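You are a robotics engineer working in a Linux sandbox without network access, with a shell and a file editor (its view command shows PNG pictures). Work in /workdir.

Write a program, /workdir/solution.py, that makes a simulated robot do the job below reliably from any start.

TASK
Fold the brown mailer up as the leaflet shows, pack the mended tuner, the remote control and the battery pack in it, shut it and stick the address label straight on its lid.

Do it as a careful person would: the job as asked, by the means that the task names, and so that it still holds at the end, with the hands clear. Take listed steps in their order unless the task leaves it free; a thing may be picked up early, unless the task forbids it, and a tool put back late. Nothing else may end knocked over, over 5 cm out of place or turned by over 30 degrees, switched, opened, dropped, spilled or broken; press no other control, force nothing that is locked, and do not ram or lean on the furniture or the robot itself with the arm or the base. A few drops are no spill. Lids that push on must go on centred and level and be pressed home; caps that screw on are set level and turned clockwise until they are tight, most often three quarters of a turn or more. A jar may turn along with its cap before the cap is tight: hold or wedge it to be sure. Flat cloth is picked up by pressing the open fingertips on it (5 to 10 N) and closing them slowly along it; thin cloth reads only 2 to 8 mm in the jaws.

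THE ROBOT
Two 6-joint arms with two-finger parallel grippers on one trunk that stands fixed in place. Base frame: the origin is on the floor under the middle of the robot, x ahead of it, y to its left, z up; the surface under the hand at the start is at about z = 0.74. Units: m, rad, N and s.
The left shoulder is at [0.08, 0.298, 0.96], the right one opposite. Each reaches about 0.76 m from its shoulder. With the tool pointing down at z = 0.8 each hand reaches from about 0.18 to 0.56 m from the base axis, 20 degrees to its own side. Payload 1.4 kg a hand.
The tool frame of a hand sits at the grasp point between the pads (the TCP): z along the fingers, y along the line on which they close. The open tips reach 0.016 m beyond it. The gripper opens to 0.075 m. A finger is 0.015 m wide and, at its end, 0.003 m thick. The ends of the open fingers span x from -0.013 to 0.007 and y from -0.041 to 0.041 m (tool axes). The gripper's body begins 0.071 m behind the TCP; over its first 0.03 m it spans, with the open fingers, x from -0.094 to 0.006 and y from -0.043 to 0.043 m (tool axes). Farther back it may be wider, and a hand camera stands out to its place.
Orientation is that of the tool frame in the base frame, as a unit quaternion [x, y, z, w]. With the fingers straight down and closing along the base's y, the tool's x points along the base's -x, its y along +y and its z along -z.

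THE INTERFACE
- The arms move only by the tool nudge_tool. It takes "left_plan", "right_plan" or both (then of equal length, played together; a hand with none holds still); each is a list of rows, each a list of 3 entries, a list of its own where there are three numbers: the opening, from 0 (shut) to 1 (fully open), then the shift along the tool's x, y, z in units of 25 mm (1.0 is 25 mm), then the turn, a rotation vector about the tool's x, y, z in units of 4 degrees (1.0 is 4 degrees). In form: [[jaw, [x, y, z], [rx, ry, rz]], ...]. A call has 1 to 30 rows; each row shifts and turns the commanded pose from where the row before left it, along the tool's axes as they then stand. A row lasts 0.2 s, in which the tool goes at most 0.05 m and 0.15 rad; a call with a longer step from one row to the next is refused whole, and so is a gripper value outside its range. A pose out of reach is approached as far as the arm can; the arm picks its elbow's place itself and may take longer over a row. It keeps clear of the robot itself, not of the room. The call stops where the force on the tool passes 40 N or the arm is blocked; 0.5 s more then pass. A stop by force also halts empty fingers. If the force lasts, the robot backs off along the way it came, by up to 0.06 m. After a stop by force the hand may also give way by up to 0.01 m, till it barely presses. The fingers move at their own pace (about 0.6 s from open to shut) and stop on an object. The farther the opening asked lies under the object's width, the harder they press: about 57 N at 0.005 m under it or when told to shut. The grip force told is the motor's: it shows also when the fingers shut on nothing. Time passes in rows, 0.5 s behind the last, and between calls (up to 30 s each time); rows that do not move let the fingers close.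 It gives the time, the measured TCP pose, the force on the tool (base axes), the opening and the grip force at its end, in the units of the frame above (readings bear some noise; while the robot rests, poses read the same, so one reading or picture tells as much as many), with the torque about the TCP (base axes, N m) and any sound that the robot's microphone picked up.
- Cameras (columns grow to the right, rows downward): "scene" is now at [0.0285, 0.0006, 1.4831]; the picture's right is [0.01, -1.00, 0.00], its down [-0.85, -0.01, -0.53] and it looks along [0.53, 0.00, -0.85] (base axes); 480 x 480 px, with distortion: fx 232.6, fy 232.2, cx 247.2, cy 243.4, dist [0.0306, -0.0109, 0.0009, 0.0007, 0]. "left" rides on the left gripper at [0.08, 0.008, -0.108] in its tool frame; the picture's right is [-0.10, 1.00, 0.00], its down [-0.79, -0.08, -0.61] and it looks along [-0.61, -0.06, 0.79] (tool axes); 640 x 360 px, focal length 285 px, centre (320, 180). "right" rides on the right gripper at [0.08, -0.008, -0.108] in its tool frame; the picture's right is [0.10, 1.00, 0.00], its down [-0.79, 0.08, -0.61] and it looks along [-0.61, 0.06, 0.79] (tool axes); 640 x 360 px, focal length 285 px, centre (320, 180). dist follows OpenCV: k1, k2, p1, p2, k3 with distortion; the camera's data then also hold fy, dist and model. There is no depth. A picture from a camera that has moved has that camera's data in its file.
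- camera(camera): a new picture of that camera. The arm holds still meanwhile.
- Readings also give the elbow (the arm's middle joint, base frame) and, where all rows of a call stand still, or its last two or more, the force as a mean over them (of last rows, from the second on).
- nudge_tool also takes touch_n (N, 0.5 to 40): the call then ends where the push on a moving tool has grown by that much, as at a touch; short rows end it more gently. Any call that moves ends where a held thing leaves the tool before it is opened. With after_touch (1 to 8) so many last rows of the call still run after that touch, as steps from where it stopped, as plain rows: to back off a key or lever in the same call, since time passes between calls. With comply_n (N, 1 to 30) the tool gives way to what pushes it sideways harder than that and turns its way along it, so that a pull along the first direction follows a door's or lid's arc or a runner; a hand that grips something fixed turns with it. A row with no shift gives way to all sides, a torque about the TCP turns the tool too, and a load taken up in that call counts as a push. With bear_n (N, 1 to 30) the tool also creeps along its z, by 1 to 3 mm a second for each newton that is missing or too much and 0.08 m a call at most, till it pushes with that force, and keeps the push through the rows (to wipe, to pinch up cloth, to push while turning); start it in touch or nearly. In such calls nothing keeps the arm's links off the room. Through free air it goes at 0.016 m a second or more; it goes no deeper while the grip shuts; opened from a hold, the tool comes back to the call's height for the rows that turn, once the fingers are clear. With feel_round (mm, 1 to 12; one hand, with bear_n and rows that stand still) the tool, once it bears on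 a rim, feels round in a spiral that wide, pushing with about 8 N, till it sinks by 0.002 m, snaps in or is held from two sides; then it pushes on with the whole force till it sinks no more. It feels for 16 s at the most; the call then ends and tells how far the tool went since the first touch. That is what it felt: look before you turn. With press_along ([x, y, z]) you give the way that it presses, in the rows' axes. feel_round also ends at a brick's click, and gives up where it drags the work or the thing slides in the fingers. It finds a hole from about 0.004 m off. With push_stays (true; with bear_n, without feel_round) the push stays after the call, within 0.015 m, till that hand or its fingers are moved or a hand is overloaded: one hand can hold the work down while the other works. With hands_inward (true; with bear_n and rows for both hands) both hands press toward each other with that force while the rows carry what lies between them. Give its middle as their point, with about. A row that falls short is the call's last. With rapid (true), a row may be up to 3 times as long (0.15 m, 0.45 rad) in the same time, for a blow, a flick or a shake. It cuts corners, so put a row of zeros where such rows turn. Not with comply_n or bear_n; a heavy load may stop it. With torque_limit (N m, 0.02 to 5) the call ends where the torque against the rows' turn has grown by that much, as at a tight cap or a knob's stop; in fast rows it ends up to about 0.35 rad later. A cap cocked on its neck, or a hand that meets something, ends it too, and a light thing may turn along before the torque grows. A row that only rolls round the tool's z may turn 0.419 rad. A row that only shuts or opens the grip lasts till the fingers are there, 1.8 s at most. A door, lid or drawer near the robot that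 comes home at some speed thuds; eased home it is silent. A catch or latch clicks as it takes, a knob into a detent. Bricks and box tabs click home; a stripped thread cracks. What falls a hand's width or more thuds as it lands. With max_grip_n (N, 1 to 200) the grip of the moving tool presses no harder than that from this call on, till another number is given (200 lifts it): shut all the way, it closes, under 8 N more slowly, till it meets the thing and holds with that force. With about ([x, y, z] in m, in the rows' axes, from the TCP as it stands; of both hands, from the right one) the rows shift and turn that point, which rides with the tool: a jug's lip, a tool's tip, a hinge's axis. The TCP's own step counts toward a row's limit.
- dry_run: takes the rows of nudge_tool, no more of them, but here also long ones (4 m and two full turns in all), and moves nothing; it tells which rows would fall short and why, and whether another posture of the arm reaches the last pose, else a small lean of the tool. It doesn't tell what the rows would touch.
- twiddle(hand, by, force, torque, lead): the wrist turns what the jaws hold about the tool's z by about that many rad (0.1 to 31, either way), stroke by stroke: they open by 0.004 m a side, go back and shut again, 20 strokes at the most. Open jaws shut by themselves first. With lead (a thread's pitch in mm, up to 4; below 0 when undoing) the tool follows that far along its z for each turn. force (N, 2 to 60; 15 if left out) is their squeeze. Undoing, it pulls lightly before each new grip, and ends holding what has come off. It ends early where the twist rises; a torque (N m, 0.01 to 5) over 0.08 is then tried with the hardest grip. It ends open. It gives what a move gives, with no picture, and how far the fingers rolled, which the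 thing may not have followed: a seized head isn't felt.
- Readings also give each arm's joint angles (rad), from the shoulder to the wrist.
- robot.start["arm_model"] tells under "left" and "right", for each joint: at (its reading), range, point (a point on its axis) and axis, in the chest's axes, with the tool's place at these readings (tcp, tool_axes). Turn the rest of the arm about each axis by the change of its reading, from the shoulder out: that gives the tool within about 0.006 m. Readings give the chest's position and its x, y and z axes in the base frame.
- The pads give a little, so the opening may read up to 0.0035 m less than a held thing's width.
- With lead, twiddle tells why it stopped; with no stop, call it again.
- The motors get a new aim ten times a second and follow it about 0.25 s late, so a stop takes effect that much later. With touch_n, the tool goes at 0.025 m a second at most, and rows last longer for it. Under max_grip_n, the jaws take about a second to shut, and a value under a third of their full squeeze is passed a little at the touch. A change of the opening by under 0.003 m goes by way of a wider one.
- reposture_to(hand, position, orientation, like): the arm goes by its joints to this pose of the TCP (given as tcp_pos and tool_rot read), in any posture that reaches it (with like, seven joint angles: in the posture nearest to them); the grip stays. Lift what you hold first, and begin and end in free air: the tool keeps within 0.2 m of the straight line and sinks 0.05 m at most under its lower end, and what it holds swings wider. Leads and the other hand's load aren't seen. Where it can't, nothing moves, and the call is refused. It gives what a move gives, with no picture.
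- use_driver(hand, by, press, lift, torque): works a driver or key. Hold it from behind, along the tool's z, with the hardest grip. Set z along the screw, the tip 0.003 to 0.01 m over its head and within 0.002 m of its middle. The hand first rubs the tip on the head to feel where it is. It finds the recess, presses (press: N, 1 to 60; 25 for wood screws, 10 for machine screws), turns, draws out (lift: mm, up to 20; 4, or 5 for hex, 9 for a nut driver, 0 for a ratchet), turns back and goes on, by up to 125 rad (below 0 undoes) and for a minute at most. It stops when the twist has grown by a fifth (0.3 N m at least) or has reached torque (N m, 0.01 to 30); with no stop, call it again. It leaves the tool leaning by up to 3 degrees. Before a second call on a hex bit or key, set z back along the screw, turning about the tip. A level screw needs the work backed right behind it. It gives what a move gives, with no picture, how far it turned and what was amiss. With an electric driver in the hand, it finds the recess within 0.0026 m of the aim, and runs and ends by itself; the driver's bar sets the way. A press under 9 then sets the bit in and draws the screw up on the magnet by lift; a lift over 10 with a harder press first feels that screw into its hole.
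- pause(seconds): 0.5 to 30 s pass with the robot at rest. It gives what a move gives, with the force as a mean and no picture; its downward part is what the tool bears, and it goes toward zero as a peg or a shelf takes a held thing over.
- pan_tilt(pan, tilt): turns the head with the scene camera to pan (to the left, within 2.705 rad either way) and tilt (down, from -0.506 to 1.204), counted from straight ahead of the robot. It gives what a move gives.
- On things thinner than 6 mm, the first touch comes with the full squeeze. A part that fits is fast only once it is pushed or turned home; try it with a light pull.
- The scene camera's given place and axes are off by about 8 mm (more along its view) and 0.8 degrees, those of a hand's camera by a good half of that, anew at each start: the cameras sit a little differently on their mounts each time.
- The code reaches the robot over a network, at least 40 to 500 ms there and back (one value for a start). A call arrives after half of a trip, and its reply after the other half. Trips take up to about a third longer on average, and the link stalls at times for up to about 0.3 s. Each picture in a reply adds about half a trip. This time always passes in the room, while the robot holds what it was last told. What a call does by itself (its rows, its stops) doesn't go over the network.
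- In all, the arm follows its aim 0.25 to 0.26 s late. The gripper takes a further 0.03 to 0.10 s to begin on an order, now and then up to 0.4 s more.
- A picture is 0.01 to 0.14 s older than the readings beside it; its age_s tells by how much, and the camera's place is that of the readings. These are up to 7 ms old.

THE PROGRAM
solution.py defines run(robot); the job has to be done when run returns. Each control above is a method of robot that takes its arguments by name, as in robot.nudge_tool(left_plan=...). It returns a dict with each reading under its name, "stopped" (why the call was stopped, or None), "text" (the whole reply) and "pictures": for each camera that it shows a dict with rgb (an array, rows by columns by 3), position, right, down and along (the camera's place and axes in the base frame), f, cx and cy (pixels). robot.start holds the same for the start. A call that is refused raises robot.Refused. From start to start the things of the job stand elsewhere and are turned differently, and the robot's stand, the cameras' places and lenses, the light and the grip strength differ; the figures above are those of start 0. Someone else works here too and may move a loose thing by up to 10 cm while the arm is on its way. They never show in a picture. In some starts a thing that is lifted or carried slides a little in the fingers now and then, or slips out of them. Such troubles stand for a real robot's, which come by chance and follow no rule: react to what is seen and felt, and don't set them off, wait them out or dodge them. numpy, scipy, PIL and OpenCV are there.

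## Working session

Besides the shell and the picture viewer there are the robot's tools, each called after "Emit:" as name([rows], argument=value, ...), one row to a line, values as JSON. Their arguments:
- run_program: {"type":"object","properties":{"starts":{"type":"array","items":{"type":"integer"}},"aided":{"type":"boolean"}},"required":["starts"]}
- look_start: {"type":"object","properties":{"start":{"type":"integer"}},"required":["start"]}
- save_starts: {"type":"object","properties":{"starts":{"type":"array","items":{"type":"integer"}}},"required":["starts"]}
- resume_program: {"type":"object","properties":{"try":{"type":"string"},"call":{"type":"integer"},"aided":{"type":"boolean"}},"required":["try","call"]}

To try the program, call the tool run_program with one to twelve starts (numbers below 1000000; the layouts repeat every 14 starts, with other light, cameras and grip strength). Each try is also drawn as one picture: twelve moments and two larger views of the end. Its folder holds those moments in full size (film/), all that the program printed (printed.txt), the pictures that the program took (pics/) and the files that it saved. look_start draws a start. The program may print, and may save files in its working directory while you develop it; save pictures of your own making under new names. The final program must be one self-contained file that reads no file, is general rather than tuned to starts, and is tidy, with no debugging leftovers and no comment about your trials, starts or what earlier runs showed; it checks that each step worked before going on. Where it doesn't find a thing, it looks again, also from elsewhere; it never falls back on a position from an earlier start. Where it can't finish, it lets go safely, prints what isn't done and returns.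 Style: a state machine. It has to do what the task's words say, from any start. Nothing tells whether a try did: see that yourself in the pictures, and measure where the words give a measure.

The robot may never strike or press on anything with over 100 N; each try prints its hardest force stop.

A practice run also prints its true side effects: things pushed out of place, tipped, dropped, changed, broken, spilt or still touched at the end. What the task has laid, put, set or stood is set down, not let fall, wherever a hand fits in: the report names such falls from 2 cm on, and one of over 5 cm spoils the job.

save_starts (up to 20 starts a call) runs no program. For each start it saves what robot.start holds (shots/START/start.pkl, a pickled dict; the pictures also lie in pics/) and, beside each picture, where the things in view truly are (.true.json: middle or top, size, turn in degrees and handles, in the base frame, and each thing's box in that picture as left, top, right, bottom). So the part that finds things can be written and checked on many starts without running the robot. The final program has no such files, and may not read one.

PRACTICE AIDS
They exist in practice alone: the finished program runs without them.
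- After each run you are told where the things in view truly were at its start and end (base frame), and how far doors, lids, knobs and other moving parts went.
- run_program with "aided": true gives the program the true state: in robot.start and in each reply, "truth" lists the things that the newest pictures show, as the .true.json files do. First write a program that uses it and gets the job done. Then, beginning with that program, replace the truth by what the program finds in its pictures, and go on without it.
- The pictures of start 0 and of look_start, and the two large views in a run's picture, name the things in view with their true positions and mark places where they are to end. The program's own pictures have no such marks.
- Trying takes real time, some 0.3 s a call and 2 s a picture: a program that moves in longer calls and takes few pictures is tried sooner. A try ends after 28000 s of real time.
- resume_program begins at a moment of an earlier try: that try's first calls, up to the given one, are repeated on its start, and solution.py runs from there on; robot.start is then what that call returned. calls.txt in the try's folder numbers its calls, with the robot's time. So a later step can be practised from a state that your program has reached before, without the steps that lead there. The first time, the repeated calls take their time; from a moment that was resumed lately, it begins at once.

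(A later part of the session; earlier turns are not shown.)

View /workdir/v/a.png

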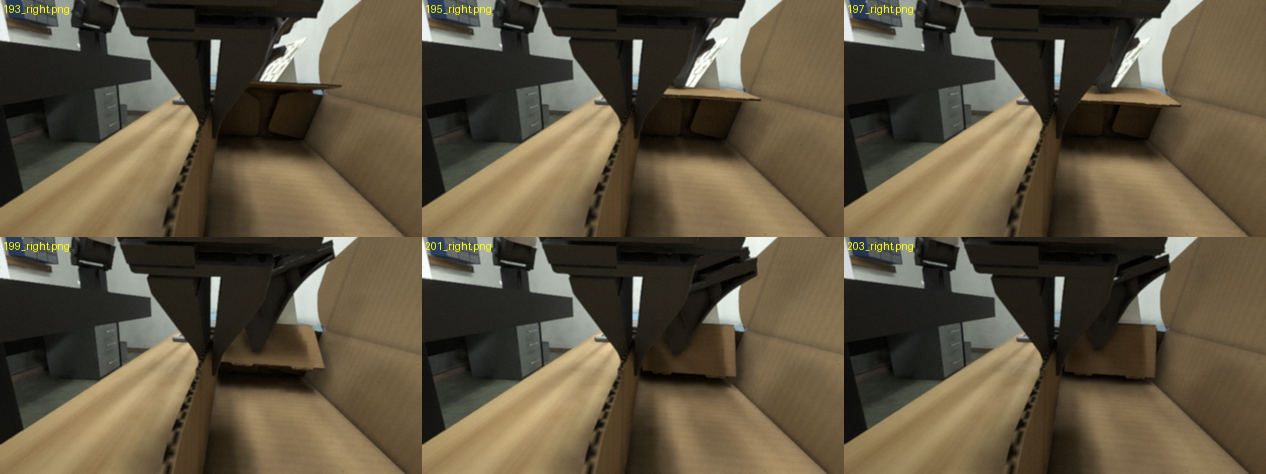

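```bash
cd /workdir && cat src/a_motion.py src/b_cam.py src/d_mailer.py
```

```text
import numpy as np
import cv2
from scipy import ndimage
from scipy.optimize import least_squares
from scipy.spatial.transform import Rotation

# ---------------------------------------------------------------- geometry

X, Y, Z = np.eye(3)
HANDS = ("left", "right")
DOWN = np.diag([-1.0, 1.0, -1.0])
TIP = np.array([0.0, 0.0, 0.016])  # end of the fingers in the tool frame
JAW_MAX = 0.075


def vec(*v):
    return np.array(v, float)


def unit(v):
    return np.asarray(v, float) / np.linalg.norm(v)


def expm(w):
    return cv2.Rodrigues(np.asarray(w, float))[0]


def logm(R):
    return Rotation.from_matrix(R).as_rotvec()


def rot(axis, deg):
    return expm(unit(axis) * np.radians(deg))


def sind(deg):
    return np.sin(np.radians(deg))


def cosd(deg):
    return np.cos(np.radians(deg))


def wrap(deg, period=360.0):
    return (deg + period / 2) % period - period / 2


def ori(yaw=0.0, pitch=0.0, roll=0.0):
    """Fingers down, leaned by pitch toward the heading yaw, then rolled about themselves."""
    return rot(Z, yaw) @ rot(Y, -pitch) @ DOWN @ rot(Z, roll)


def newton_step(misses, x, size=1e-5):
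    """One Gauss-Newton step toward the least squares of misses(x)."""
    r = misses(x)
    J = np.array([misses(x + size * e) - r for e in np.eye(len(x))]).T / size
    return x - np.linalg.lstsq(J, r, rcond=None)[0]


class Failed(Exception):
    """A step did not work."""


# ---------------------------------------------------------------- arms

JOINTS = [0, 1, 3, 4, 5, 6]
STIFFNESS = vec(80, 80, 80, 10, 10, 10)  # N m / rad
LAG = vec(0, 0, 0, 0.45, 0.45, 0.45)  # rows by which the wrist follows later than the arm
PLAY = np.radians([0.22, 0.09, 0.0, 0.04, 0.09, 0.08])  # by which a link trails its motor
# An arm's errors: link angles minus motor readings (6), shift of the tool (3), shift and turn of the camera's mount (6).
ERROR_GUESS = np.r_[np.radians([0.0, 0.0, 0.4, 0.0, 0.0, 0.0]), np.zeros(9)]
ERROR_SPREAD = np.r_[np.radians([0.5, 0.5, 0.5, 3.0, 3.0, 3.0]), [0.002] * 3, [0.004] * 3, [0.008] * 3]
MIDDLE_POSTURE = vec(0.0, 0.55, 1.5, 0.9, 1.57, 0.0)
LIMIT_MARGIN = 0.10


class Pose:
    """Where the fingertips are to be, the opening, and the force that they are to exert."""

    def __init__(self, p, R, jaw=0.0, push=(0, 0, 0)):
        self.p, self.R, self.jaw, self.push = np.array(p, float), R, jaw, np.array(push, float)

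    def but(self, by=(0, 0, 0), jaw=None, push=(0, 0, 0)):
        return Pose(self.p + by, self.R, self.jaw if jaw is None else jaw, push)

    def toward(self, other, s):
        return Pose(self.p + s * (other.p - self.p), self.R @ expm(s * logm(self.R.T @ other.R)),
                    self.jaw + s * (other.jaw - self.jaw), self.push + s * (other.push - self.push))


class Arm:
    def __init__(self, start, hand):
        model, chest = start["arm_model"][hand], np.array(start["chest position"])
        self.hand = hand
        self.side = 1 if hand == "left" else -1
        self.q0 = np.array(model["at"])[JOINTS]
        self.limits = np.array(model["range"])[JOINTS] + [LIMIT_MARGIN, -LIMIT_MARGIN]
        self.limits[2, 0] = 0.42  # the elbow stays bent
        self.points = np.array(model["point"])[JOINTS] + chest
        self.axes = np.array([unit(model["axis"][j]) for j in JOINTS])
        self.R0 = Rotation.from_matrix(np.array(model["tool_axes"]).T).as_matrix()
        self.p0 = np.array(model["tcp"]) + chest + self.R0 @ TIP
        self.read(start)
        self.sent = Pose(self.p0 - self.R0 @ TIP, self.R0, self.width)
        self.way = np.zeros(6)
        self.set_errors(ERROR_GUESS)
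        self.miss = 0.0
        self.q_goal = self.drawn = self.q.copy()
        self.goal = Pose(*self.true_fk(self.q)[:2], self.width)

    def read(self, reply):
        self.q = np.array(reply[self.hand + "_joint angles"])[JOINTS]
        self.width = reply[self.hand + "_gripper_width"]
        self.force = np.array(reply[self.hand + "_ft_force"])

    def aim_is_reading(self, reply):
        self.sent = Pose(reply[self.hand + "_tcp_pos"], Rotation.from_quat(reply[self.hand + "_tool_rot"]).as_matrix(), self.sent.jaw)

    def fk(self, q):
        """Fingertip place, tool axes and Jacobian as the robot itself reckons them."""
        R, t = np.eye(3), np.zeros(3)
        points, axes = np.zeros((6, 3)), np.zeros((6, 3))
        for i in range(6):
            points[i], axes[i] = R @ self.points[i] + t, R @ self.axes[i]
            R = R @ expm(self.axes[i] * (q[i] - self.q0[i]))
            t = points[i] - R @ self.points[i]
        p = R @ self.p0 + t
        a, r = axes.T, (p - points).T
        return p, R @ self.R0, np.concatenate([a[[1, 2, 0]] * r[[2, 0, 1]] - a[[2, 0, 1]] * r[[1, 2, 0]], a])

    def set_errors(self, errors):
        self.errors, self.offset, self.mount = errors, errors[:6], errors[9:]
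        self.shift = errors[6:9] + self.fk(MIDDLE_POSTURE)[0] - self.fk(MIDDLE_POSTURE + self.offset)[0]

    def true_fk(self, q):
        p, R, J = self.fk(q + self.offset)
        return p + self.shift, R, J

    def solve(self, p, R, q=None):
        """Joint readings that bring the fingertips to a pose, and by how much they miss it."""
        q = (self.q_goal if q is None else q).copy()
        weight = vec(1, 1, 1, 0.1, 0.1, 0.1)
        for _ in range(60):
            pc, Rc, J = self.true_fk(q)
            e = weight * np.r_[p - pc, logm(R @ Rc.T)]
            J = weight[:, None] * J
            dq = np.linalg.solve(J.T @ J + 2e-5 * np.eye(6), J.T @ e)
            stuck = ((q <= self.limits[:, 0]) & (dq < 0)) | ((q >= self.limits[:, 1]) & (dq > 0))
            if stuck.any():
                J[:, stuck] = 0
                dq = np.linalg.solve(J.T @ J + 2e-5 * np.eye(6), J.T @ e)
            if np.abs(dq).max() < 1e-4:
                break
            q = np.clip(q + dq * min(1.0, 0.3 / np.abs(dq).max()), *self.limits.T)
        return q, np.linalg.norm(e)

    def friction(self, q):
        """How far each joint trails its aim (rad); the shoulder's share grows with its load."""
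        shoulder = np.clip(0.0165 + 0.016 * np.sin(q[1]), 0.010, 0.031)
        return vec(0.005, shoulder, 0.0175, 0.015, 0.0125, 0.0125) + PLAY

    @property
    def now(self):
        return Pose(*self.true_fk(self.q - PLAY * self.way)[:2], self.goal.jaw)

    def aims(self, poses, lead):
        """Aims for a run of poses; each joint's aim leads by its friction and by the push asked for."""
        aims = []
        if not self.goal.push.any():
            self.drawn = self.q - PLAY * self.way
        for pose in poses:
            q, miss = self.solve(pose.p, pose.R)
            self.miss = max(self.miss, miss)
            give = self.fk(q)[2][:3].T @ pose.push / STIFFNESS
            change = q + 0.2 * give - self.drawn
            moving = np.abs(change) > 0.002
            self.way = np.where(moving, np.sign(change), self.way)
            self.drawn = self.drawn + change * moving
            aim = np.clip(q + lead * self.way * self.friction(q) + give + LAG * (q - self.q_goal), *(self.limits + [-0.03, 0.03]).T)
            p, R, _ = self.fk(aim)
            aims.append(Pose(p - R @ TIP, R, pose.jaw))
            self.q_goal, self.goal = q, pose
        return aims

    def row(self, aim):
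        shift = self.sent.R.T @ (aim.p - self.sent.p)
        turn = np.degrees(logm(self.sent.R.T @ aim.R))
        self.sent = aim
        return [float(np.clip(aim.jaw / JAW_MAX, 0, 1)), (shift / 0.025).tolist(), (turn / 4).tolist()]


def between(first, keys, shift, turn, load=np.inf):
    """Fills in steps between keys, each {arm: Pose}, so that none is longer than the bounds."""
    last, steps = dict(first), []
    for key in keys:
        n = 1
        for arm, pose in key.items():
            was = last[arm]
            size = max(np.linalg.norm(pose.p - was.p) / shift, np.linalg.norm(logm(was.R.T @ pose.R)) / turn,
                       np.linalg.norm(pose.push - was.push) / load)
            n = max(n, int(np.ceil(size - 1e-6)))
        steps += [{arm: was.toward(key.get(arm, was), i / n) for arm, was in last.items()} for i in range(1, n + 1)]
        last.update(key)
    return steps


class Body:
    def __init__(self, robot):
        self.robot = robot
        self.arms = {hand: Arm(robot.start, hand) for hand in HANDS}
        self.left, self.right = self.arms["left"], self.arms["right"]
        self.reply = robot.start

    def take(self, reply):
        self.reply = reply
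        for arm in self.arms.values():
            arm.read(reply)
            if "commanded pose is now the measured one" in reply["text"]:
                arm.aim_is_reading(reply)
        for arm in self.arms.values():
            if arm.hand + " hand out of reach" in reply["text"]:
                self.agree_on_aim(arm)

    def agree_on_aim(self, arm):
        """After a row has fallen short the robot's aim is unknown: it is set to where the hand is."""
        arm.aim_is_reading(self.reply)
        try:
            self.take(self.robot.reposture_to(hand=arm.hand, position=self.reply[arm.hand + "_tcp_pos"],
                                              orientation=self.reply[arm.hand + "_tool_rot"], like=self.reply[arm.hand + "_joint angles"]))
        except self.robot.Refused as refusal:
            print("The hand's aim could not be set:", refusal)

    def move(self, *keys, speed=0.12, rest=1, lead=1.0, **options):
        """Goes through keys, each {arm: Pose}; the arms of one key arrive together."""
        arms = [arm for arm in self.arms.values() if any(arm in key for key in keys)]
        steps = between({arm: arm.goal for arm in arms}, keys, 0.2 * speed, min(0.1, 0.02 + speed), min(2.5, 40 * speed))
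        steps += steps[-1:] * rest
        for i in range(0, len(steps), 26):
            aims = zip(*[arm.aims([step[arm] for step in steps[i:i + 26]], lead) for arm in arms])
            aims = between({arm: arm.sent for arm in arms}, [dict(zip(arms, aim)) for aim in aims], 0.049, 0.148)
            for j in range(0, len(aims), 30):
                plans = {arm.hand + "_plan": [arm.row(aim[arm]) for aim in aims[j:j + 30]] for arm in arms}
                self.take(self.robot.nudge_tool(**plans, **options))


# ---------------------------------------------------------------- pictures

class View:
    """A picture with its camera; p and R (columns right, down, along) may be corrected afterwards."""

    def __init__(self, picture):
        self.rgb = np.asarray(picture["rgb"], np.uint8)
        self.p = np.array(picture["position"], float)
        self.R = Rotation.from_matrix(np.array([picture[k] for k in ("right", "down", "along")]).T).as_matrix()
        self.f = vec(picture["f"], picture.get("fy", picture["f"]))
        self.c = vec(picture["cx"], picture["cy"]) - 0.5
        self.dist = np.array(picture.get("dist", np.zeros(5)), float)
        self.size = self.rgb.shape[1::-1]

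    def project(self, points, p=None, R=None):
        local = (np.asarray(points) - (self.p if p is None else p)) @ (self.R if R is None else R)
        depth = np.maximum(local[..., 2], 1e-3)
        x, y = np.clip(local[..., 0] / depth, -2, 2), np.clip(local[..., 1] / depth, -2, 2)
        k1, k2, p1, p2, _ = self.dist
        r2 = np.minimum(x * x + y * y, 2.5)
        gain = 1 + k1 * r2 + k2 * r2 * r2
        xd = x * gain + 2 * p1 * x * y + p2 * (r2 + 2 * x * x)
        yd = y * gain + p1 * (r2 + 2 * y * y) + 2 * p2 * x * y
        return np.stack([xd, yd], -1) * self.f + self.c

    def rays(self, pixels):
        K = np.array([[self.f[0], 0, self.c[0]], [0, self.f[1], self.c[1]], [0, 0, 1]])
        xy = cv2.undistortPoints(np.asarray(pixels, float).reshape(-1, 1, 2), K, self.dist).reshape(-1, 2)
        return np.c_[xy, np.ones(len(xy))] @ self.R.T

    def on_level(self, pixels, z):
        rays = self.rays(pixels)
        return self.p + rays * ((z - self.p[2]) / rays[:, 2:])

    def inside(self, pixels, margin=0):
        return ((pixels >= margin) & (pixels <= np.array(self.size) - 1 - margin)).all(-1)

    def warp(self, points, image=None):
        """The picture's colours at a grid of points."""
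        uv = self.project(points).astype(np.float32)
        return cv2.remap(self.rgb if image is None else image, uv[..., 0], uv[..., 1], cv2.INTER_LINEAR)


# ---------------------------------------------------------------- the mailer as it folds

def panel_table():
    """Each panel's parent, hinge point, hinge axis and outline, all on the flat blank. Paired panels are (name, side)."""
    def both_sides(*half):
        return list(half) + [(u, -v) for u, v in half[::-1]]

    table = {"floor": (None, (0, 0), Y, both_sides((-0.064, 0.103), (0.064, 0.103))),
             "front": ("floor", (-0.064, 0), Y, both_sides((-0.064, 0.1005), (-0.137, 0.1005))),
             "back": ("floor", (0.064, 0), -Y, both_sides((0.064, 0.1005), (0.1377, 0.1005))),
             "lid": ("back", (0.1377, 0), -Y, both_sides((0.1377, 0.092), (0.262, 0.092))),
             "tuck": ("lid", (0.262, 0), -Y, both_sides((0.262, 0.088), (0.305, 0.088), (0.323, 0.08), (0.3295, 0.062)))}
    for s in (1, -1):
        def add(name, parent, hinge, *outline):
            table[name, s] = (parent, (0, s * hinge), s * X, [(u, s * v) for u, v in outline])

        for name, t in (("front", -1), ("back", 1)):
            ear = (0.067, 0.1005), (0.067, 0.157), (0.071, 0.161), (0.119, 0.161), (0.133, 0.136), (0.1346, 0.1005)
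            add(name + " ear", name, 0.1005, *[(t * u, v) for u, v in ear])
        add("outer", "floor", 0.103, (-0.0653, 0.103), (-0.0653, 0.1766), (0.0653, 0.1766), (0.0653, 0.103))
        add("top", ("outer", s), 0.1766, (-0.061, 0.1766), (-0.061, 0.1833), (0.061, 0.1833), (0.061, 0.1766))
        add("inner", ("top", s), 0.1833, (-0.061, 0.1833), (-0.058, 0.254), (0.058, 0.254), (0.061, 0.1833))
        add("wing", "lid", 0.092, (0.141, 0.092), (0.165, 0.132), (0.193, 0.157), (0.232, 0.157), (0.2554, 0.092))
    return {name: (parent, vec(*hinge, CARD / 2), axis, np.array([(u, v, CARD / 2) for u, v in outline]))
            for name, (parent, hinge, axis, outline) in table.items()}


PANELS = panel_table()


def placement(panel, folds):
    """The turn and shift that take a panel from the flat blank to where the folds (degrees by panel) put it."""
    parent, hinge, axis, _ = PANELS[panel]
    if parent is None:
        return np.eye(3), np.zeros(3)
    R, t = placement(parent, folds)
    turn = rot(axis, folds.get(panel, 0.0))
    return R @ turn, t + R @ (hinge - turn @ hinge)


def folded(panel, folds, points):
    R, t = placement(panel, folds)
    return np.asarray(points, float) @ R.T + t


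def crease_moment(deg, length):
    """The moment (N m) with which a crease of some length resists its first folding."""
    return 1.1 * length * np.clip(deg / 10, 0, 1)
```

```bash
cd /workdir && cat src/e_job.py src/dev.py src/exp26.py
```

```text
# ---------------------------------------------------------------- the job

TABLE = 0.74


class Job(Body):
    def __init__(self, robot):
        super().__init__(robot)
        self.box = None

    def parked(self, arm):
        return Pose([0.27, arm.side * 0.42, 0.95], ori(arm.side * 10), JAW_MAX)

    def look(self, arm=None):
        name = arm.hand if arm else "scene"
        picture = self.robot.camera(camera=name)["pictures"][name]
        return HandView(picture, arm) if arm else View(picture)

    def viewpoint(self, arm, target, R, distance):
        """The pose in which the hand's camera looks at a point from a distance."""
        camera, along = vec(0.08, 0.008 * arm.side, -0.124), unit([-0.61, -0.06 * arm.side, 0.79])
        return Pose(target - R @ (camera + distance * along), R, JAW_MAX)

    def find_blank(self):
        self.take(self.robot.pan_tilt(pan=0.0, tilt=1.05))
        self.move({arm: self.parked(arm) for arm in self.arms.values()}, speed=0.2)
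        self.box, score = match_creases(self.look(), Frame([0.35, 0, TABLE], 0), 0.2, np.arange(-50, 51, 2))

    def measure_arms(self):
        """Each hand's camera looks at the blank from several sides, which tells where the fingers truly are."""
        views, tips = [], {}
        for arm in self.arms.values():
            own = []
            for u, v, heading, pitch, roll, distance in ((0.0, 0.0, -30, -15, -10, 0.26), (0.01, 0.03, -70, 5, 20, 0.22),
                                                         (0.03, 0.0, -40, -10, 70, 0.22), (0.0, -0.06, -40, 20, 0, 0.21),
                                                         (0.13, 0.0, -10, 0, -20, 0.24), (0.02, 0.08, -10, -10, -40, 0.21)):
                R = ori(arm.side * heading, pitch, arm.side * roll)
                pose = self.viewpoint(arm, self.box.out([u, arm.side * v, 0]), R, distance)
                pose.p[0] += max(0.0, 0.2 - (pose.p + R @ vec(0.09, 0, -0.124))[0], 0.21 - (pose.p - 0.2 * R[:, 2])[0])
                self.move({arm: pose}, speed=0.2, rest=2)
                view = self.look(arm)
                view.seen = find_creases(view, self.box, 0.02 if own else 0.045)
                own.append(view)
                self.box = fit_arms(own, self.box, {})
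            tips[arm] = find_fingertips(own)
            self.box = fit_arms(own, self.box, tips)
            for view in own:
                view.seen = find_creases(view, self.box, 0.01)
            views += own
            self.move({arm: arm.goal.but(by=0.08 * Z)}, {arm: self.parked(arm)}, speed=0.2)
        self.box = fit_arms(views, self.box, tips)
        self.views, self.tips = views, tips

    # -- poses and small skills

    def at(self, p, R, jaw=0.0, push=(0, 0, 0), finger=0):
        """A pose given in the mailer's axes; with finger 1 or -1, p is the place of that fingertip."""
        R = self.box.R @ R
        return Pose(self.box.out(p) - finger * jaw / 2 * R[:, 1], R, jaw, self.box.R @ vec(*push))

    def on(self, panel, folds, p, R, jaw=0.0, push=(0, 0, 0), finger=0):
        """A pose given on the flat blank, carried along with a panel."""
        turn, shift = placement(panel, folds)
        return self.at(turn @ vec(*p) + shift, turn @ R, jaw, turn @ vec(*push), finger)

    def hold_down(self, arm, pose, force):
        self.move({arm: pose.but(0.012 * Z)}, speed=0.15)
        self.move({arm: pose}, speed=0.025)
        self.move({arm: pose.but(push=-force * Z)})

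    def let_up(self, arm, height=0.03):
        self.move({arm: arm.goal.but()}, {arm: arm.goal.but(height * Z)})

    def pry(self, arm, hinge, outward, reach, length, R, angle):
        """Lifts the edge of a panel that lies on the table with the face of one finger, till its crease keeps a bend."""
        finger = np.sign(R[:, 1] @ outward)

        def edge(deg=0.0, along=0.0, down=0.0, beyond=0.0, above=0.0):
            ray, normal = cosd(deg) * outward + sind(deg) * Z, cosd(deg) * Z - sind(deg) * outward
            push = crease_moment(deg, length) / reach * normal - along * ray - down * Z
            return self.at(hinge + (reach + beyond) * ray + (above + 0.006 * abs(R[2, 0])) * Z, R, JAW_MAX, push, finger)

        def slipped():
            return (arm.goal.p - arm.now.p) @ self.box.R @ outward > 0.013

        self.move({arm: edge(beyond=0.005, above=0.03)}, speed=0.2)
        for most in (6, angle, angle, 6, angle, angle):
            self.move({arm: edge(beyond=0.005, above=0.008)})
            self.move({arm: edge(beyond=0.005)}, speed=0.02)
            self.move(*[{arm: edge(0, along, down)} for along, down in ((1, 0), (1, 7), (2, 0), (2, 7), (4, 5), (4.5, 0))], speed=0.04)
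            show(self, 'in', arm.hand[0])
            for deg in np.linspace(0, most, 2 + most // 12)[1:]:
                self.move({arm: edge(deg, 5.0)}, speed=0.03)
                show(self, f'arc{deg:.0f}', arm.hand[0])
                if slipped():
                    break
            else:
                deg = 0.5 * most
                self.move({arm: edge(deg, 3.0)}, {arm: edge(deg, beyond=0.004).but()}, speed=0.04)
                if most == angle:
                    return self.move({arm: edge(deg, beyond=0.012).but()}, {arm: edge(deg, beyond=0.012, above=0.04).but()})
            self.move({arm: edge(deg, beyond=0.01).but()})
            show(self, 'free', '')
        raise Failed("a panel's edge could not be lifted from the table")

# ---------------------------------------------------------------- development helpers
import pickle, time, io
_cks = open('cks.pkl', 'wb')
np.set_printoptions(precision=4, suppress=True, linewidth=220)
SHORT = {'front wall': 'F', 'back wall': 'B', 'lid': 'Lid', 'tuck flap': 'T', 'left front ear': 'lfe', 'right front ear': 'rfe', 'left back ear': 'lbe', 'right back ear': 'rbe',
         'left outer wall': 'lo', 'left wall top': 'lt', 'left inner wall': 'li', 'right outer wall': 'ro', 'right wall top': 'rt', 'right inner wall': 'ri', 'left lid wing': 'lw', 'right lid wing': 'rw'}
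TR = {}
FRESH = set()
_log = open('log.txt', 'w')
_print = print
def print(*a):
    _print(*a, file=_log, flush=True)
def note(r):
    FRESH.clear()
    for t in r.get('truth') or []:
        TR[t['name']] = t; FRESH.add(t['name'])
    extra = [l for l in r['text'].split('\n') if not l.startswith(('t:', 'left_', 'right_', 'chest', 'head', 'left joints', 'right joints', 'taken', 'stops so far'))]
    if extra: print('   !!', ' | '.join(extra)[:400])
_take = Body.take
def take(self, r):
    _take(self, r); note(r)
    for a in self.arms.values():
        if getattr(a, 'miss', 0) > 0.002: print('   !! miss', a.hand, round(a.miss, 4), a.q_goal); a.miss = 0
    b = io.BytesIO(); keep = self.__dict__.pop('views', None); _P(b).dump((self, dict(TR), self.robot.n))
    if keep is not None: self.views = keep
    pickle.dump((self.robot.n, b.getvalue()), _cks); _cks.flush()
Body.take = take
def true_box():
    t = TR['brown mailer']
    return vec(*t['centre'][:2], 0.74), rot(Z, t['yaw'] + 90)
def show(b, tag='', who='lr'):
    t = TR['brown mailer']; o, R = b.box.o, b.box.R
    s = ' '.join(f"{v}={TR['brown mailer ' + k]['now']:.0f}" for k, v in SHORT.items() if 'brown mailer ' + k in FRESH and abs(TR['brown mailer ' + k]['now']) > 0.5)
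    if 'brown mailer back wall' not in FRESH:
        for k in ('left back ear', 'right back ear', 'lid'):
            e = TR.get('brown mailer ' + k)
            if 'brown mailer ' + k in FRESH and abs(e['now']) < 8:
                c = (vec(*e['centre']) - t['centre']) @ rot(Z, t['yaw'] + 90); sb = f" B~{np.degrees(np.arctan2(c[2], c[0] - 0.064)):.0f}"
        s += locals().get('sb', '')
    f = lambda v: '(' + ','.join(f'{x * 1000:.0f}' for x in v) + ')'
    print(f"#{b.robot.n} {b.reply['t']:.0f}s {tag}: box{f(t['centre'])} y{t['yaw'] + 90:.0f} t{t['tilt']} {s} |", ' '.join(f"{a.hand[0]}{f(R.T @ (a.now.p - o))}e{f(R.T @ (a.now.p - a.goal.p))}r{f(R.T @ np.degrees(logm(a.now.R @ a.goal.R.T)) / 1000)}F{f(R.T @ a.force / 1000)}" for a in b.arms.values() if a.hand[0] in who))
def cal_report(j):
    print('box', j.box.o, j.box.yaw, 'true', TR.get('brown mailer'))
    print([(len(v.seen[0]), round(float(np.median(abs(line_misses(v, j.box, v.seen)))), 1)) for v in j.views])
    for a in j.arms.values():
        v = next(v for v in j.views if v.arm is a)
        print(a.hand, np.degrees(a.offset).round(1), (a.errors[6:12] * 1000).round(1), (v.project(finger_corners(v.width), *v.mounted()) - j.tips[a]).ravel().round(1))
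class Spy:
    def __init__(s, robot): s.r = robot; s.n = 0; s.start = robot.start; s.Refused = robot.Refused; note(robot.start)
    def __getattr__(s, k):
        def f(**kw):
            s.n += 1
            r = getattr(s.r, k)(**kw)
            if k == 'camera': note(r)
            return r
        return f
class _P(pickle.Pickler):
    def persistent_id(s, o):
        if isinstance(o, Spy): return 'robot'
        if isinstance(o, type) and o.__module__ == Spy.__module__ and globals().get(o.__name__) is o: return o.__name__
def freeze(o, name):
    with open(name, 'wb') as f: _P(f).dump(o)
def thaw(name, robot=None):
    u = pickle.Unpickler.__new__(type('U', (pickle.Unpickler,), {'persistent_load': lambda s, k: robot if k == 'robot' else globals()[k]}))
    u.__init__(open(name, 'rb') if isinstance(name, str) else io.BytesIO(name)); return u.load()
def ck(j, name):
    freeze((j, dict(TR), j.robot.n), f'ck_{name}.pkl'); print(f'## checkpoint {name}: call {j.robot.n} t {j.reply["t"]}')
def stored(path, call):
    f = open(f'/workdir/runs/{path}/cks.pkl', 'rb'); got = None
    while f.peek(1):
        n, b = pickle.load(f)
        if n <= call: got = b
    return got
def resume(robot, path, call=None):
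    spy = Spy(robot); fresh = dict(TR)
    j, tr, spy.n = thaw(stored(path, call) if call else '/workdir/runs/' + path + '.pkl', spy); TR.update(tr); TR.update(fresh)
    spy.n = call or spy.n; j.__dict__.pop('views', None)
    if hasattr(type(robot), 'adopt'): robot.adopt(j)
    return j
def retrack(j):
    if hasattr(type(j.robot.r),'adopt'): return
    t=TR['brown mailer']
    if not hasattr(j,'bias'): j.bias=(j.box.o[:2]-t['centre'][:2],j.box.yaw-t['yaw'])
    j.box=Frame([*(j.bias[0]+t['centre'][:2]),TABLE],j.bias[1]+t['yaw'])
def side(s,lean,pitch): return rot(X,-s*lean)@ori(0,pitch)
def run(robot):
    j=resume(robot,'044_start12',136)
    L,R=j.left,j.right;retrack(j)
    def hold(down,tip=0,roll=0,wall=90):
        T=rot(X,roll)@rot(Y,tip);h=vec(0.064,-0.103,0);W=rot(Y,wall-90)
        return j.at(h+T@(vec(-0.064,-0.036,0)+W@vec(0,0,0.049)-h),T@W@ori(90,38),0,(0,0,-down))
    def behind(th,v): return j.at(folded('back',{'back':th},(0.064+0.05,v,-0.007)),side(1,75,0))
    j.move({L:behind(55,0.17)},{L:behind(55,0.09)});j.move({L:behind(95,0.09)},speed=0.04);show(j,'nudged')
    j.move({L:behind(65,0.09)},speed=0.03);j.move({L:behind(65,0.18)},{L:j.at((-0.02,0.272,0.03),side(1,50,20))});retrack(j)
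    j.move({R:hold(1,14,4,72),L:j.at((-0.02,0.272,0.009),side(1,50,20))},speed=0.05);show(j,'lifted')
    j.move({L:j.at((-0.02,0.225,0.011),side(1,50,20))},speed=0.05)
    def roll(al,be,a,b,push=(0,-2,-2)):
        f={('outer',1):al,('top',1):min(be,100),('inner',1):max(be-100,0)}
        Lp=folded(('inner',1),f,(-0.015,0.1833+b,-0.0015));Tp=folded(('outer',1),f,(-0.015,0.1766-a,0))
        d=Tp-Lp;lean=np.degrees(np.arctan2(-d[2],d[1]))
        return j.at((Lp+Tp)/2,side(1,lean,22),np.linalg.norm(d),push)
    def single(al,lean,r):
        f={('outer',1):al}
        return j.at(folded(('outer',1),f,(-0.02,0.103+r,-0.004)),side(1,lean,22),0,0.14/r*placement(('outer',1),f)[0][:,2])
    j.move({R:hold(10,wall=72),L:single(16,55,0.115)},speed=0.05);retrack(j)
    j.move({R:hold(10,wall=72),L:single(32,62,0.09)},{L:single(50,68,0.065)},{L:single(66,70,0.056)},speed=0.05);show(j,'66')
    j.move({L:roll(70,65,0.02,0.042)},speed=0.04);show(j,'70,65')
    j.move({R:hold(10)},speed=0.05);retrack(j)
    for k in ((70,105,0.02,0.045),(80,102,0.02,0.045),(90,95,0.022,0.045),(90,120,0.026,0.048),(90,150,0.035,0.048),(90,180,0.045,0.045)):
        j.move({L:roll(*k)},speed=0.04,max_grip_n=40);show(j,f'{k[:2]} w{L.width}');j.look(R)
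```

```bash
cd /workdir && cat runs/046_start12/log.txt; for e in 19 20 23 24 25; do echo "#### $e"; cat src/exp$e.py; done
```

```text
   !! miss left 0.003 [0.1158 1.409  0.8504 0.5469 0.3056 0.4437]
#138 303s nudged: box(438,-23,742) y0 t0 F=90 B=92 Lid=2 lfe=73 lbe=77 lw=1 | l(71,90,46)e(3,0,-6)r(1,-1,0)F(10,1,-4) r(-62,-34,51)e(4,2,2)r(0,0,0)F(-3,-1,10)
   !! miss left 0.0146 [-0.2511  0.7037  2.0297  0.2122  0.6939  0.0724]
#141 310s lifted: box(440,-34,757) y-1 t11 F=75 B=81 Lid=3 lfe=73 rbe=-9 ro=2 | l(-18,271,7)e(2,-1,-2)r(-0,-0,0)F(-2,-1,1) r(-63,-46,79)e(1,-4,-5)r(-1,0,-0)F(3,4,-0)
#144 317s 66: box(446,-44,742) y-3 t0 F=70 B=76 lfe=79 lbe=82 lo=65 lt=5 li=4 lw=1 | l(-20,128,57)e(-0,-3,7)r(-1,-1,-1)F(0,2,1) r(-80,-39,47)e(-1,-3,0)r(-1,-0,-1)F(-2,2,10)
#145 319s 70,65: box(446,-44,741) y-3 t0 F=70 B=76 lfe=91 lbe=91 lo=90 lt=8 li=6 lw=1 | l(-21,110,68)e(-6,0,-11)r(1,2,0)F(-0,2,-3) r(-80,-39,48)e(-0,-3,1)r(-1,-1,-1)F(-0,2,8)
#147 324s (70, 105) w0.0535: box(446,-44,741) y-3 t0 F=90 B=77 lfe=90 lbe=99 lo=90 lt=64 li=16 lw=1 | l(-18,95,70)e(-3,-5,5)r(-1,0,-1)F(-1,2,1) r(-64,-34,51)e(3,-3,2)r(-1,0,-0)F(-4,-1,14)
#149 325s (80, 102) w0.0535: box(446,-44,741) y-3 t0 F=90 B=77 Lid=3 lfe=90 lbe=99 lo=90 lt=64 li=28 lw=1 | l(-14,83,69)e(1,-6,4)r(-2,0,-0)F(-5,3,4) r(-64,-34,51)e(3,-3,2)r(-1,0,-0)F(-5,-1,14)
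#151 327s (90, 95) w0.0581: box(446,-44,741) y-3 t0 F=90 B=78 Lid=3 lfe=90 lbe=99 lo=90 lt=61 li=36 lw=1 | l(-13,76,66)e(2,-2,2)r(-1,0,0)F(-5,5,4) r(-64,-35,50)e(3,-4,1)r(-1,1,-1)F(-3,-2,15)
#153 330s (90, 120) w0.0517: box(446,-44,741) y-3 t0 F=90 B=78 Lid=3 lfe=90 lbe=94 lo=90 lt=52 li=74 lw=1 | l(-14,76,49)e(1,-3,-2)r(-0,-0,-0)F(-3,4,2) r(-64,-35,50)e(3,-3,1)r(-1,1,-1)F(-3,-0,15)
#155 333s (90, 150) w0.0367: box(446,-44,741) y-3 t0 F=90 B=79 Lid=3 lfe=90 lbe=92 lo=90 lt=43 li=106 lw=1 | l(-13,86,45)e(2,-1,8)r(-2,0,1)F(-6,8,7) r(-64,-35,50)e(3,-3,1)r(-1,1,-1)F(-3,-1,14)
#157 334s (90, 180) w0.0244: box(446,-44,741) y-3 t0 F=90 B=79 Lid=3 lfe=90 lbe=91 lo=90 lt=42 li=113 lw=1 | l(-15,89,45)e(-0,-10,16)r(-3,0,1)F(-0,1,8) r(-63,-34,51)e(4,-3,2)r(-1,0,-0)F(-4,-1,15)
#### 19
def wing(j,A,th,lid,ph,al,jaw=0.0,push=(0,0,0),out=0.0):
    s=A.side
    return j.on(('wing',s),{'back':th,'lid':lid,('wing',s):ph},(0.187+out*sind(al),s*(0.122+out*cosd(al)),0.0015),ori(-s*(90+al),90,-s*90),jaw,push)
def run(robot):
    j=resume(robot,'014_start12/ck_cal');retrack(j)
    L,R=j.left,j.right
    hold=j.at((0.19,-0.02,0.004),ori(45,35))
    j.move({R:hold.but(0.05*Z),L:j.at((0.2,0.14,0.06),ori(0,15),0.075)},speed=0.2)
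    j.hold_down(R,hold,12)
    j.pry(L,vec(0.208,0.092,0),Y,0.065,0.114,rot(X,-10)@ori(0,18),35)
    show(j,'pried');j.let_up(R);retrack(j)
    hold=j.at((-0.01,0.04,0.004),ori(55,30))
    Rs=placement(('wing',1),{('wing',1):35})[0]@ori(-65,90,-90);f=-np.sign(Rs[2,1])
    j.move({R:hold.but(0.03*Z),L:j.at((0.18,0.18,0.05),Rs,0.04,finger=f)},speed=0.2)
    j.hold_down(R,hold,14);ck(j,'pried')
    j.move({L:j.at((0.185,0.17,0.007),Rs,0.04,finger=f)},speed=0.08)
    j.move({L:j.at((0.19,0.122,0.007),Rs,0.04,finger=f)},speed=0.05);show(j,'under');j.look(L)
    j.move({L:wing(j,L,0,0,35,-25,0.01)},{L:wing(j,L,0,0,35,-25)},speed=0.03,rest=6,max_grip_n=12);show(j,f'pinch {L.width}')
    for th,ph,al in ((15,32,-22),(30,28,-15),(50,22,-5),(70,12,12),(85,5,25),(97,0,30)):
        j.move({L:wing(j,L,th,min(10,th/3),ph,al,push=(0,sind(ph)*-0,crease_moment(th,0.2)/0.12))},speed=0.06);show(j,f'carry{th}')
    j.look();ck(j,'up')
#### 20
def wing(j,A,th,lid,ph,al,jaw=0.0,push=(0,0,0),out=0.0,extra=(0,0,0)):
    s=A.side;out-=0.014
    P=j.on(('wing',s),{'back':th,'lid':lid,('wing',s):ph},(0.192+out*sind(al),s*(0.134+out*cosd(al)),0.0015),ori(-s*(90+al),90,-s*90),jaw,push)
    P.push=P.push+j.box.R@vec(*extra);return P
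def run(robot):
    j=resume(robot,'033_start12/ck_pried');retrack(j)
    L,R=j.left,j.right
    Rs=placement(('wing',1),{('wing',1):35})[0]@ori(-65,90,-90);f=-np.sign(Rs[2,1])
    j.move({L:j.at((0.185,0.17,0.007),Rs,0.04,finger=f)},speed=0.08)
    j.move({L:j.at((0.195,0.122,0.009),Rs,0.04,finger=f)},speed=0.05);show(j,'under')
    j.move({L:wing(j,L,0,0,35,-25,0.01)},{L:wing(j,L,0,0,35,-25)},speed=0.03,rest=6,max_grip_n=12);show(j,f'pinch {L.width}')
    j.move(*[{L:wing(j,L,th,min(10,th/3),ph,al,push=(0,0,crease_moment(th,0.2)/0.12))} for th,ph,al in ((15,32,-22),(30,28,-15),(50,22,-5),(70,12,12),(85,5,25),(97,0,30))],speed=0.06);show(j,'up')
    j.move({L:wing(j,L,88,3,0,30,extra=(-1.5,0,-4))},max_grip_n=60,rest=3);show(j,'eased')
    j.let_up(R);show(j,'holder off')
    j.move({R:j.at((-0.03,-0.1,0.08),ori(55,35,30),0.05)},{R:wing(j,R,88,3,0,30,0.05,out=0.06)},speed=0.15);retrack(j)
    j.move({R:wing(j,R,88,3,0,30,0.05)},speed=0.08);j.look();j.look(R)
    j.move({R:wing(j,R,88,3,0,30)},rest=5,max_grip_n=60);show(j,f'both {L.width} {R.width}');ck(j,'both')
    def both(th,lid,extra=(0,0,0)): return {A:wing(j,A,th,lid,0,30,extra=extra) for A in (L,R)}
    j.move(both(82,0));show(j,'easy')
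    j.box=Frame([0.45,0,TABLE],0);j.move(both(82,0),speed=0.06);show(j,'moved');retrack(j)
    for th,lid,ex in ((85,3,(-1.5,0,-5)),(100,8,(-2,0,-5)),(115,10,(-1.5,0,-3.5)),(130,12,(-1,0,-2.5))):
        j.move(both(th,lid,ex),speed=0.06);show(j,f'over{th}')
    j.look()
    for th,lid,ex in ((110,6,(-1,0,-2)),(90,0,(0,0,-1))):
        j.move(both(th,lid,ex),speed=0.06);show(j,f'back{th}')
    j.move({A:A.goal.but(jaw=0.05) for A in (L,R)},rest=4);show(j,'free');ck(j,'back')
#### 23
def wing(j,A,th,lid,ph,al,jaw=0.0,push=(0,0,0),out=0.0,extra=(0,0,0)):
    s=A.side;out-=0.014
    P=j.on(('wing',s),{'back':th,'lid':lid,('wing',s):ph},(0.192+out*sind(al),s*(0.134+out*cosd(al)),0.0015),ori(-s*(90+al),90,-s*90),jaw,push)
    P.push=P.push+j.box.R@vec(*extra);return P
def run(robot):
    j=resume(robot,'034_start12/ck_both')
    L,R=j.left,j.right
    def both(th,lid,extra=(0,0,0),ph=0,al=30,**k): return {A:wing(j,A,th,lid,ph,al,extra=extra,**k) for A in (L,R)}
    j.move(both(82,0))
    j.box=Frame([0.47,0,TABLE],0);j.move(both(82,0),speed=0.06);show(j,'moved');retrack(j)
    j.move(*[both(th,lid,ex) for th,lid,ex in ((85,3,(-1.5,0,-5)),(100,8,(-2,0,-5)),(115,10,(-1.5,0,-3.5)),(130,12,(-1,0,-2.5)))],speed=0.06);show(j,'over')
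    j.move(both(145,12,(-0.7,0,-2.5),ph=-8),speed=0.04);show(j,'over')
    j.take(j.robot.pause(seconds=15));j.look();show(j,'held')
    j.move(*[both(th,lid,ex) for th,lid,ex in ((130,10,(-1,0,-2)),(110,6,(-1,0,-2)),(90,0,(0,0,-1)),(82,0,(0,0,-1)))],speed=0.06)
    j.move({A:A.goal.but(jaw=0.07) for A in (L,R)},rest=5,max_grip_n=200);show(j,f'free {L.width}')
    j.move({A:A.goal.but(-0.06*A.goal.R[:,2]) for A in (L,R)});j.look();show(j,'off','')
    retrack(j)
    hold=j.at((0.015,0.04,0.004),ori(-90,40),0.06)
    def edge(deg=0,pitch=-8,along=0,down=0,beyond=0,above=0,tilt=12,jaw=0.075):
        Rp=rot(Y,-tilt)@ori(90,pitch)
        ray,n=vec(-cosd(deg),0,sind(deg)),vec(sind(deg),0,cosd(deg))
        return j.at(vec(-0.064,-0.035,0)+(0.073+beyond)*ray+above*Z+0.006*Rp[:,0],Rp,jaw,crease_moment(deg,0.2)/0.073*n-along*ray-down*Z,np.sign(-Rp[0,1]))
    j.move({L:j.at((-0.01,0.17,0.1),ori(-80,45,-45),0.06),R:j.at((-0.06,-0.17,0.1),ori(80,35,45),0.075)},{L:hold.but(0.03*Z),R:edge(beyond=0.005,above=0.03)},speed=0.2)
    j.hold_down(L,hold,13);show(j,'hold')
    j.move({R:edge(beyond=0.005,above=0.008)});j.move({R:edge(beyond=0.005)},speed=0.02)
    j.move(*[{R:edge(0,-8,a,d)} for a,d in ((1,0),(1,7),(2,0),(2,7),(4,5),(5,0))],speed=0.04);show(j,'in','r');j.look(R)
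    for deg,pitch in ((3,8),(6,22),(9,35),(18,35),(30,35)):
        j.move({R:edge(deg,pitch,5.5)},speed=0.03);show(j,f'arc{deg}','r')
    j.look(R)
#### 24
def run(robot):
    j=resume(robot,'037_start12',89)
    L,R=j.left,j.right
    def edge(deg=0,pitch=0,along=0,down=0,beyond=0,above=0,jaw=0.075):
        Rp=rot(Y,-tilt)@ori(90,pitch)
        ray,n=vec(-cosd(deg),0,sind(deg)),vec(sind(deg),0,cosd(deg))
        return j.at(vec(-0.064,-0.035,0)+(0.073+beyond)*ray+above*Z+0.006*Rp[:,0],Rp,jaw,crease_moment(deg,0.2)/0.073*n-along*ray-down*Z,np.sign(-Rp[0,1]))
    for i,(tilt,F,sp) in enumerate(((12,5,0.12),(12,5,0.24),(5,5,0.12),(12,3,0.12),(20,5,0.12),(12,7,0.12),(5,7,0.2),(30,5,0.12))):
        if i:
            j.move({R:edge(beyond=0.005,above=0.008)});j.move({R:edge(beyond=0.005)},speed=0.02)
            j.move(*[{R:edge(0,0,a,d)} for a,d in ((1,0),(1,7),(2,0),(2,7),(F-1,5),(F,2))],speed=0.04);show(j,'in','r')
        j.move(*[{R:edge(d,0,F)} for d in (15,30)],speed=sp);show(j,f'{tilt,F,sp}','r')
        j.move({R:edge(15,0,3)},{R:edge(15,beyond=0.012).but()});retrack(j)
        if TR['brown mailer front wall']['now']>3: break
#### 25
def ear(j,A,t,wall,ph,r=0.04,load=1.0,jaw=0.0):
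    s=A.side;name='front' if t<0 else 'back'
    Rp,sh=placement((name+' ear',s),{name:wall,(name+' ear',s):ph})
    p=Rp@vec(t*0.108,s*(0.1005+r),-0.003)+sh
    return j.at(p,ori(-s*(80 if t<0 else 88),48),jaw,load*crease_moment(max(ph,0),0.067)/r*Rp[:,2])
def run(robot):
    j=resume(robot,'039_start12',116)
    L,R=j.left,j.right;retrack(j)
    def edge(deg,pitch,along,tilt,jaw,lag,beyond=0,down=0):
        Rp=rot(Y,-tilt)@ori(90,pitch)
        ray,n=vec(-cosd(deg),0,sind(deg)),vec(sind(deg),0,cosd(deg))
        return j.at(vec(-0.064,-0.04,0)+(0.073+beyond)*ray-lag*Z,Rp,jaw,crease_moment(deg,0.2)/0.073*n-along*ray-down*Z,np.sign(-Rp[0,1]))
    j.move({R:edge(0,0,0,35,0.04,-0.012,0.008)});j.move({R:edge(0,0,0,35,0.04,-0.001,0.006)},speed=0.02)
    j.move({R:edge(0,0,3,35,0.04,-0.002,-0.003)},{R:edge(10,0,5,35,0.04,0.008,-0.005)},{R:edge(25,5,5,35,0.04,0.01,-0.006)},speed=0.04);show(j,'25')
    j.move({R:edge(42,10,4,30,0.04,0.011,-0.004)},{R:edge(55,15,3,22,0.04,0.013,-0.003)},speed=0.06);show(j,'55')
    j.move({R:edge(70,28,2,12,0.03,0.018)},{R:edge(88,38,1,3,0.025,0.026)},speed=0.06);show(j,'88')
    hold=j.at((-0.064,-0.04,0.047),ori(90,38),0,(3,0,0))
    j.move({R:hold},rest=4,max_grip_n=60);show(j,f'pinch {R.width}')
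    if R.width<0.001 and not hasattr(robot,'adopt'): return
    j.move({R:hold.but(push=(0,0,-8))});j.let_up(L,0.06);show(j,'holder off')
    j.move({L:j.at((-0.02,0.19,0.07),ori(-85,48))},{L:ear(j,L,-1,90,-15,0.09,0)},{L:ear(j,L,-1,90,-25,0.045)},speed=0.15);j.look();retrack(j);show(j,'ready')
    j.move(*[{L:ear(j,L,-1,90,ph)} for ph in (0,30,60,90,120)],speed=0.05);show(j,'ear')
    j.move(*[{L:ear(j,L,-1,90,ph,load=l)} for ph,l in ((90,0.5),(60,0))],{L:j.at((0,0.19,0.045),ori(-85,48))},{L:ear(j,L,1,76,-15,0.09,0)},{L:ear(j,L,1,76,-30,0.047)});retrack(j);show(j,'ready')
    j.move(*[{L:ear(j,L,1,w,ph)} for w,ph in ((77,0),(79,30),(80,60),(78,90),(76,120))],speed=0.05);show(j,'ear')
    j.move(*[{L:ear(j,L,1,76,ph,load=l)} for ph,l in ((90,0.5),(60,0))],{L:j.at((0,0.19,0.05),ori(-85,48))});j.look();show(j,'done')
```

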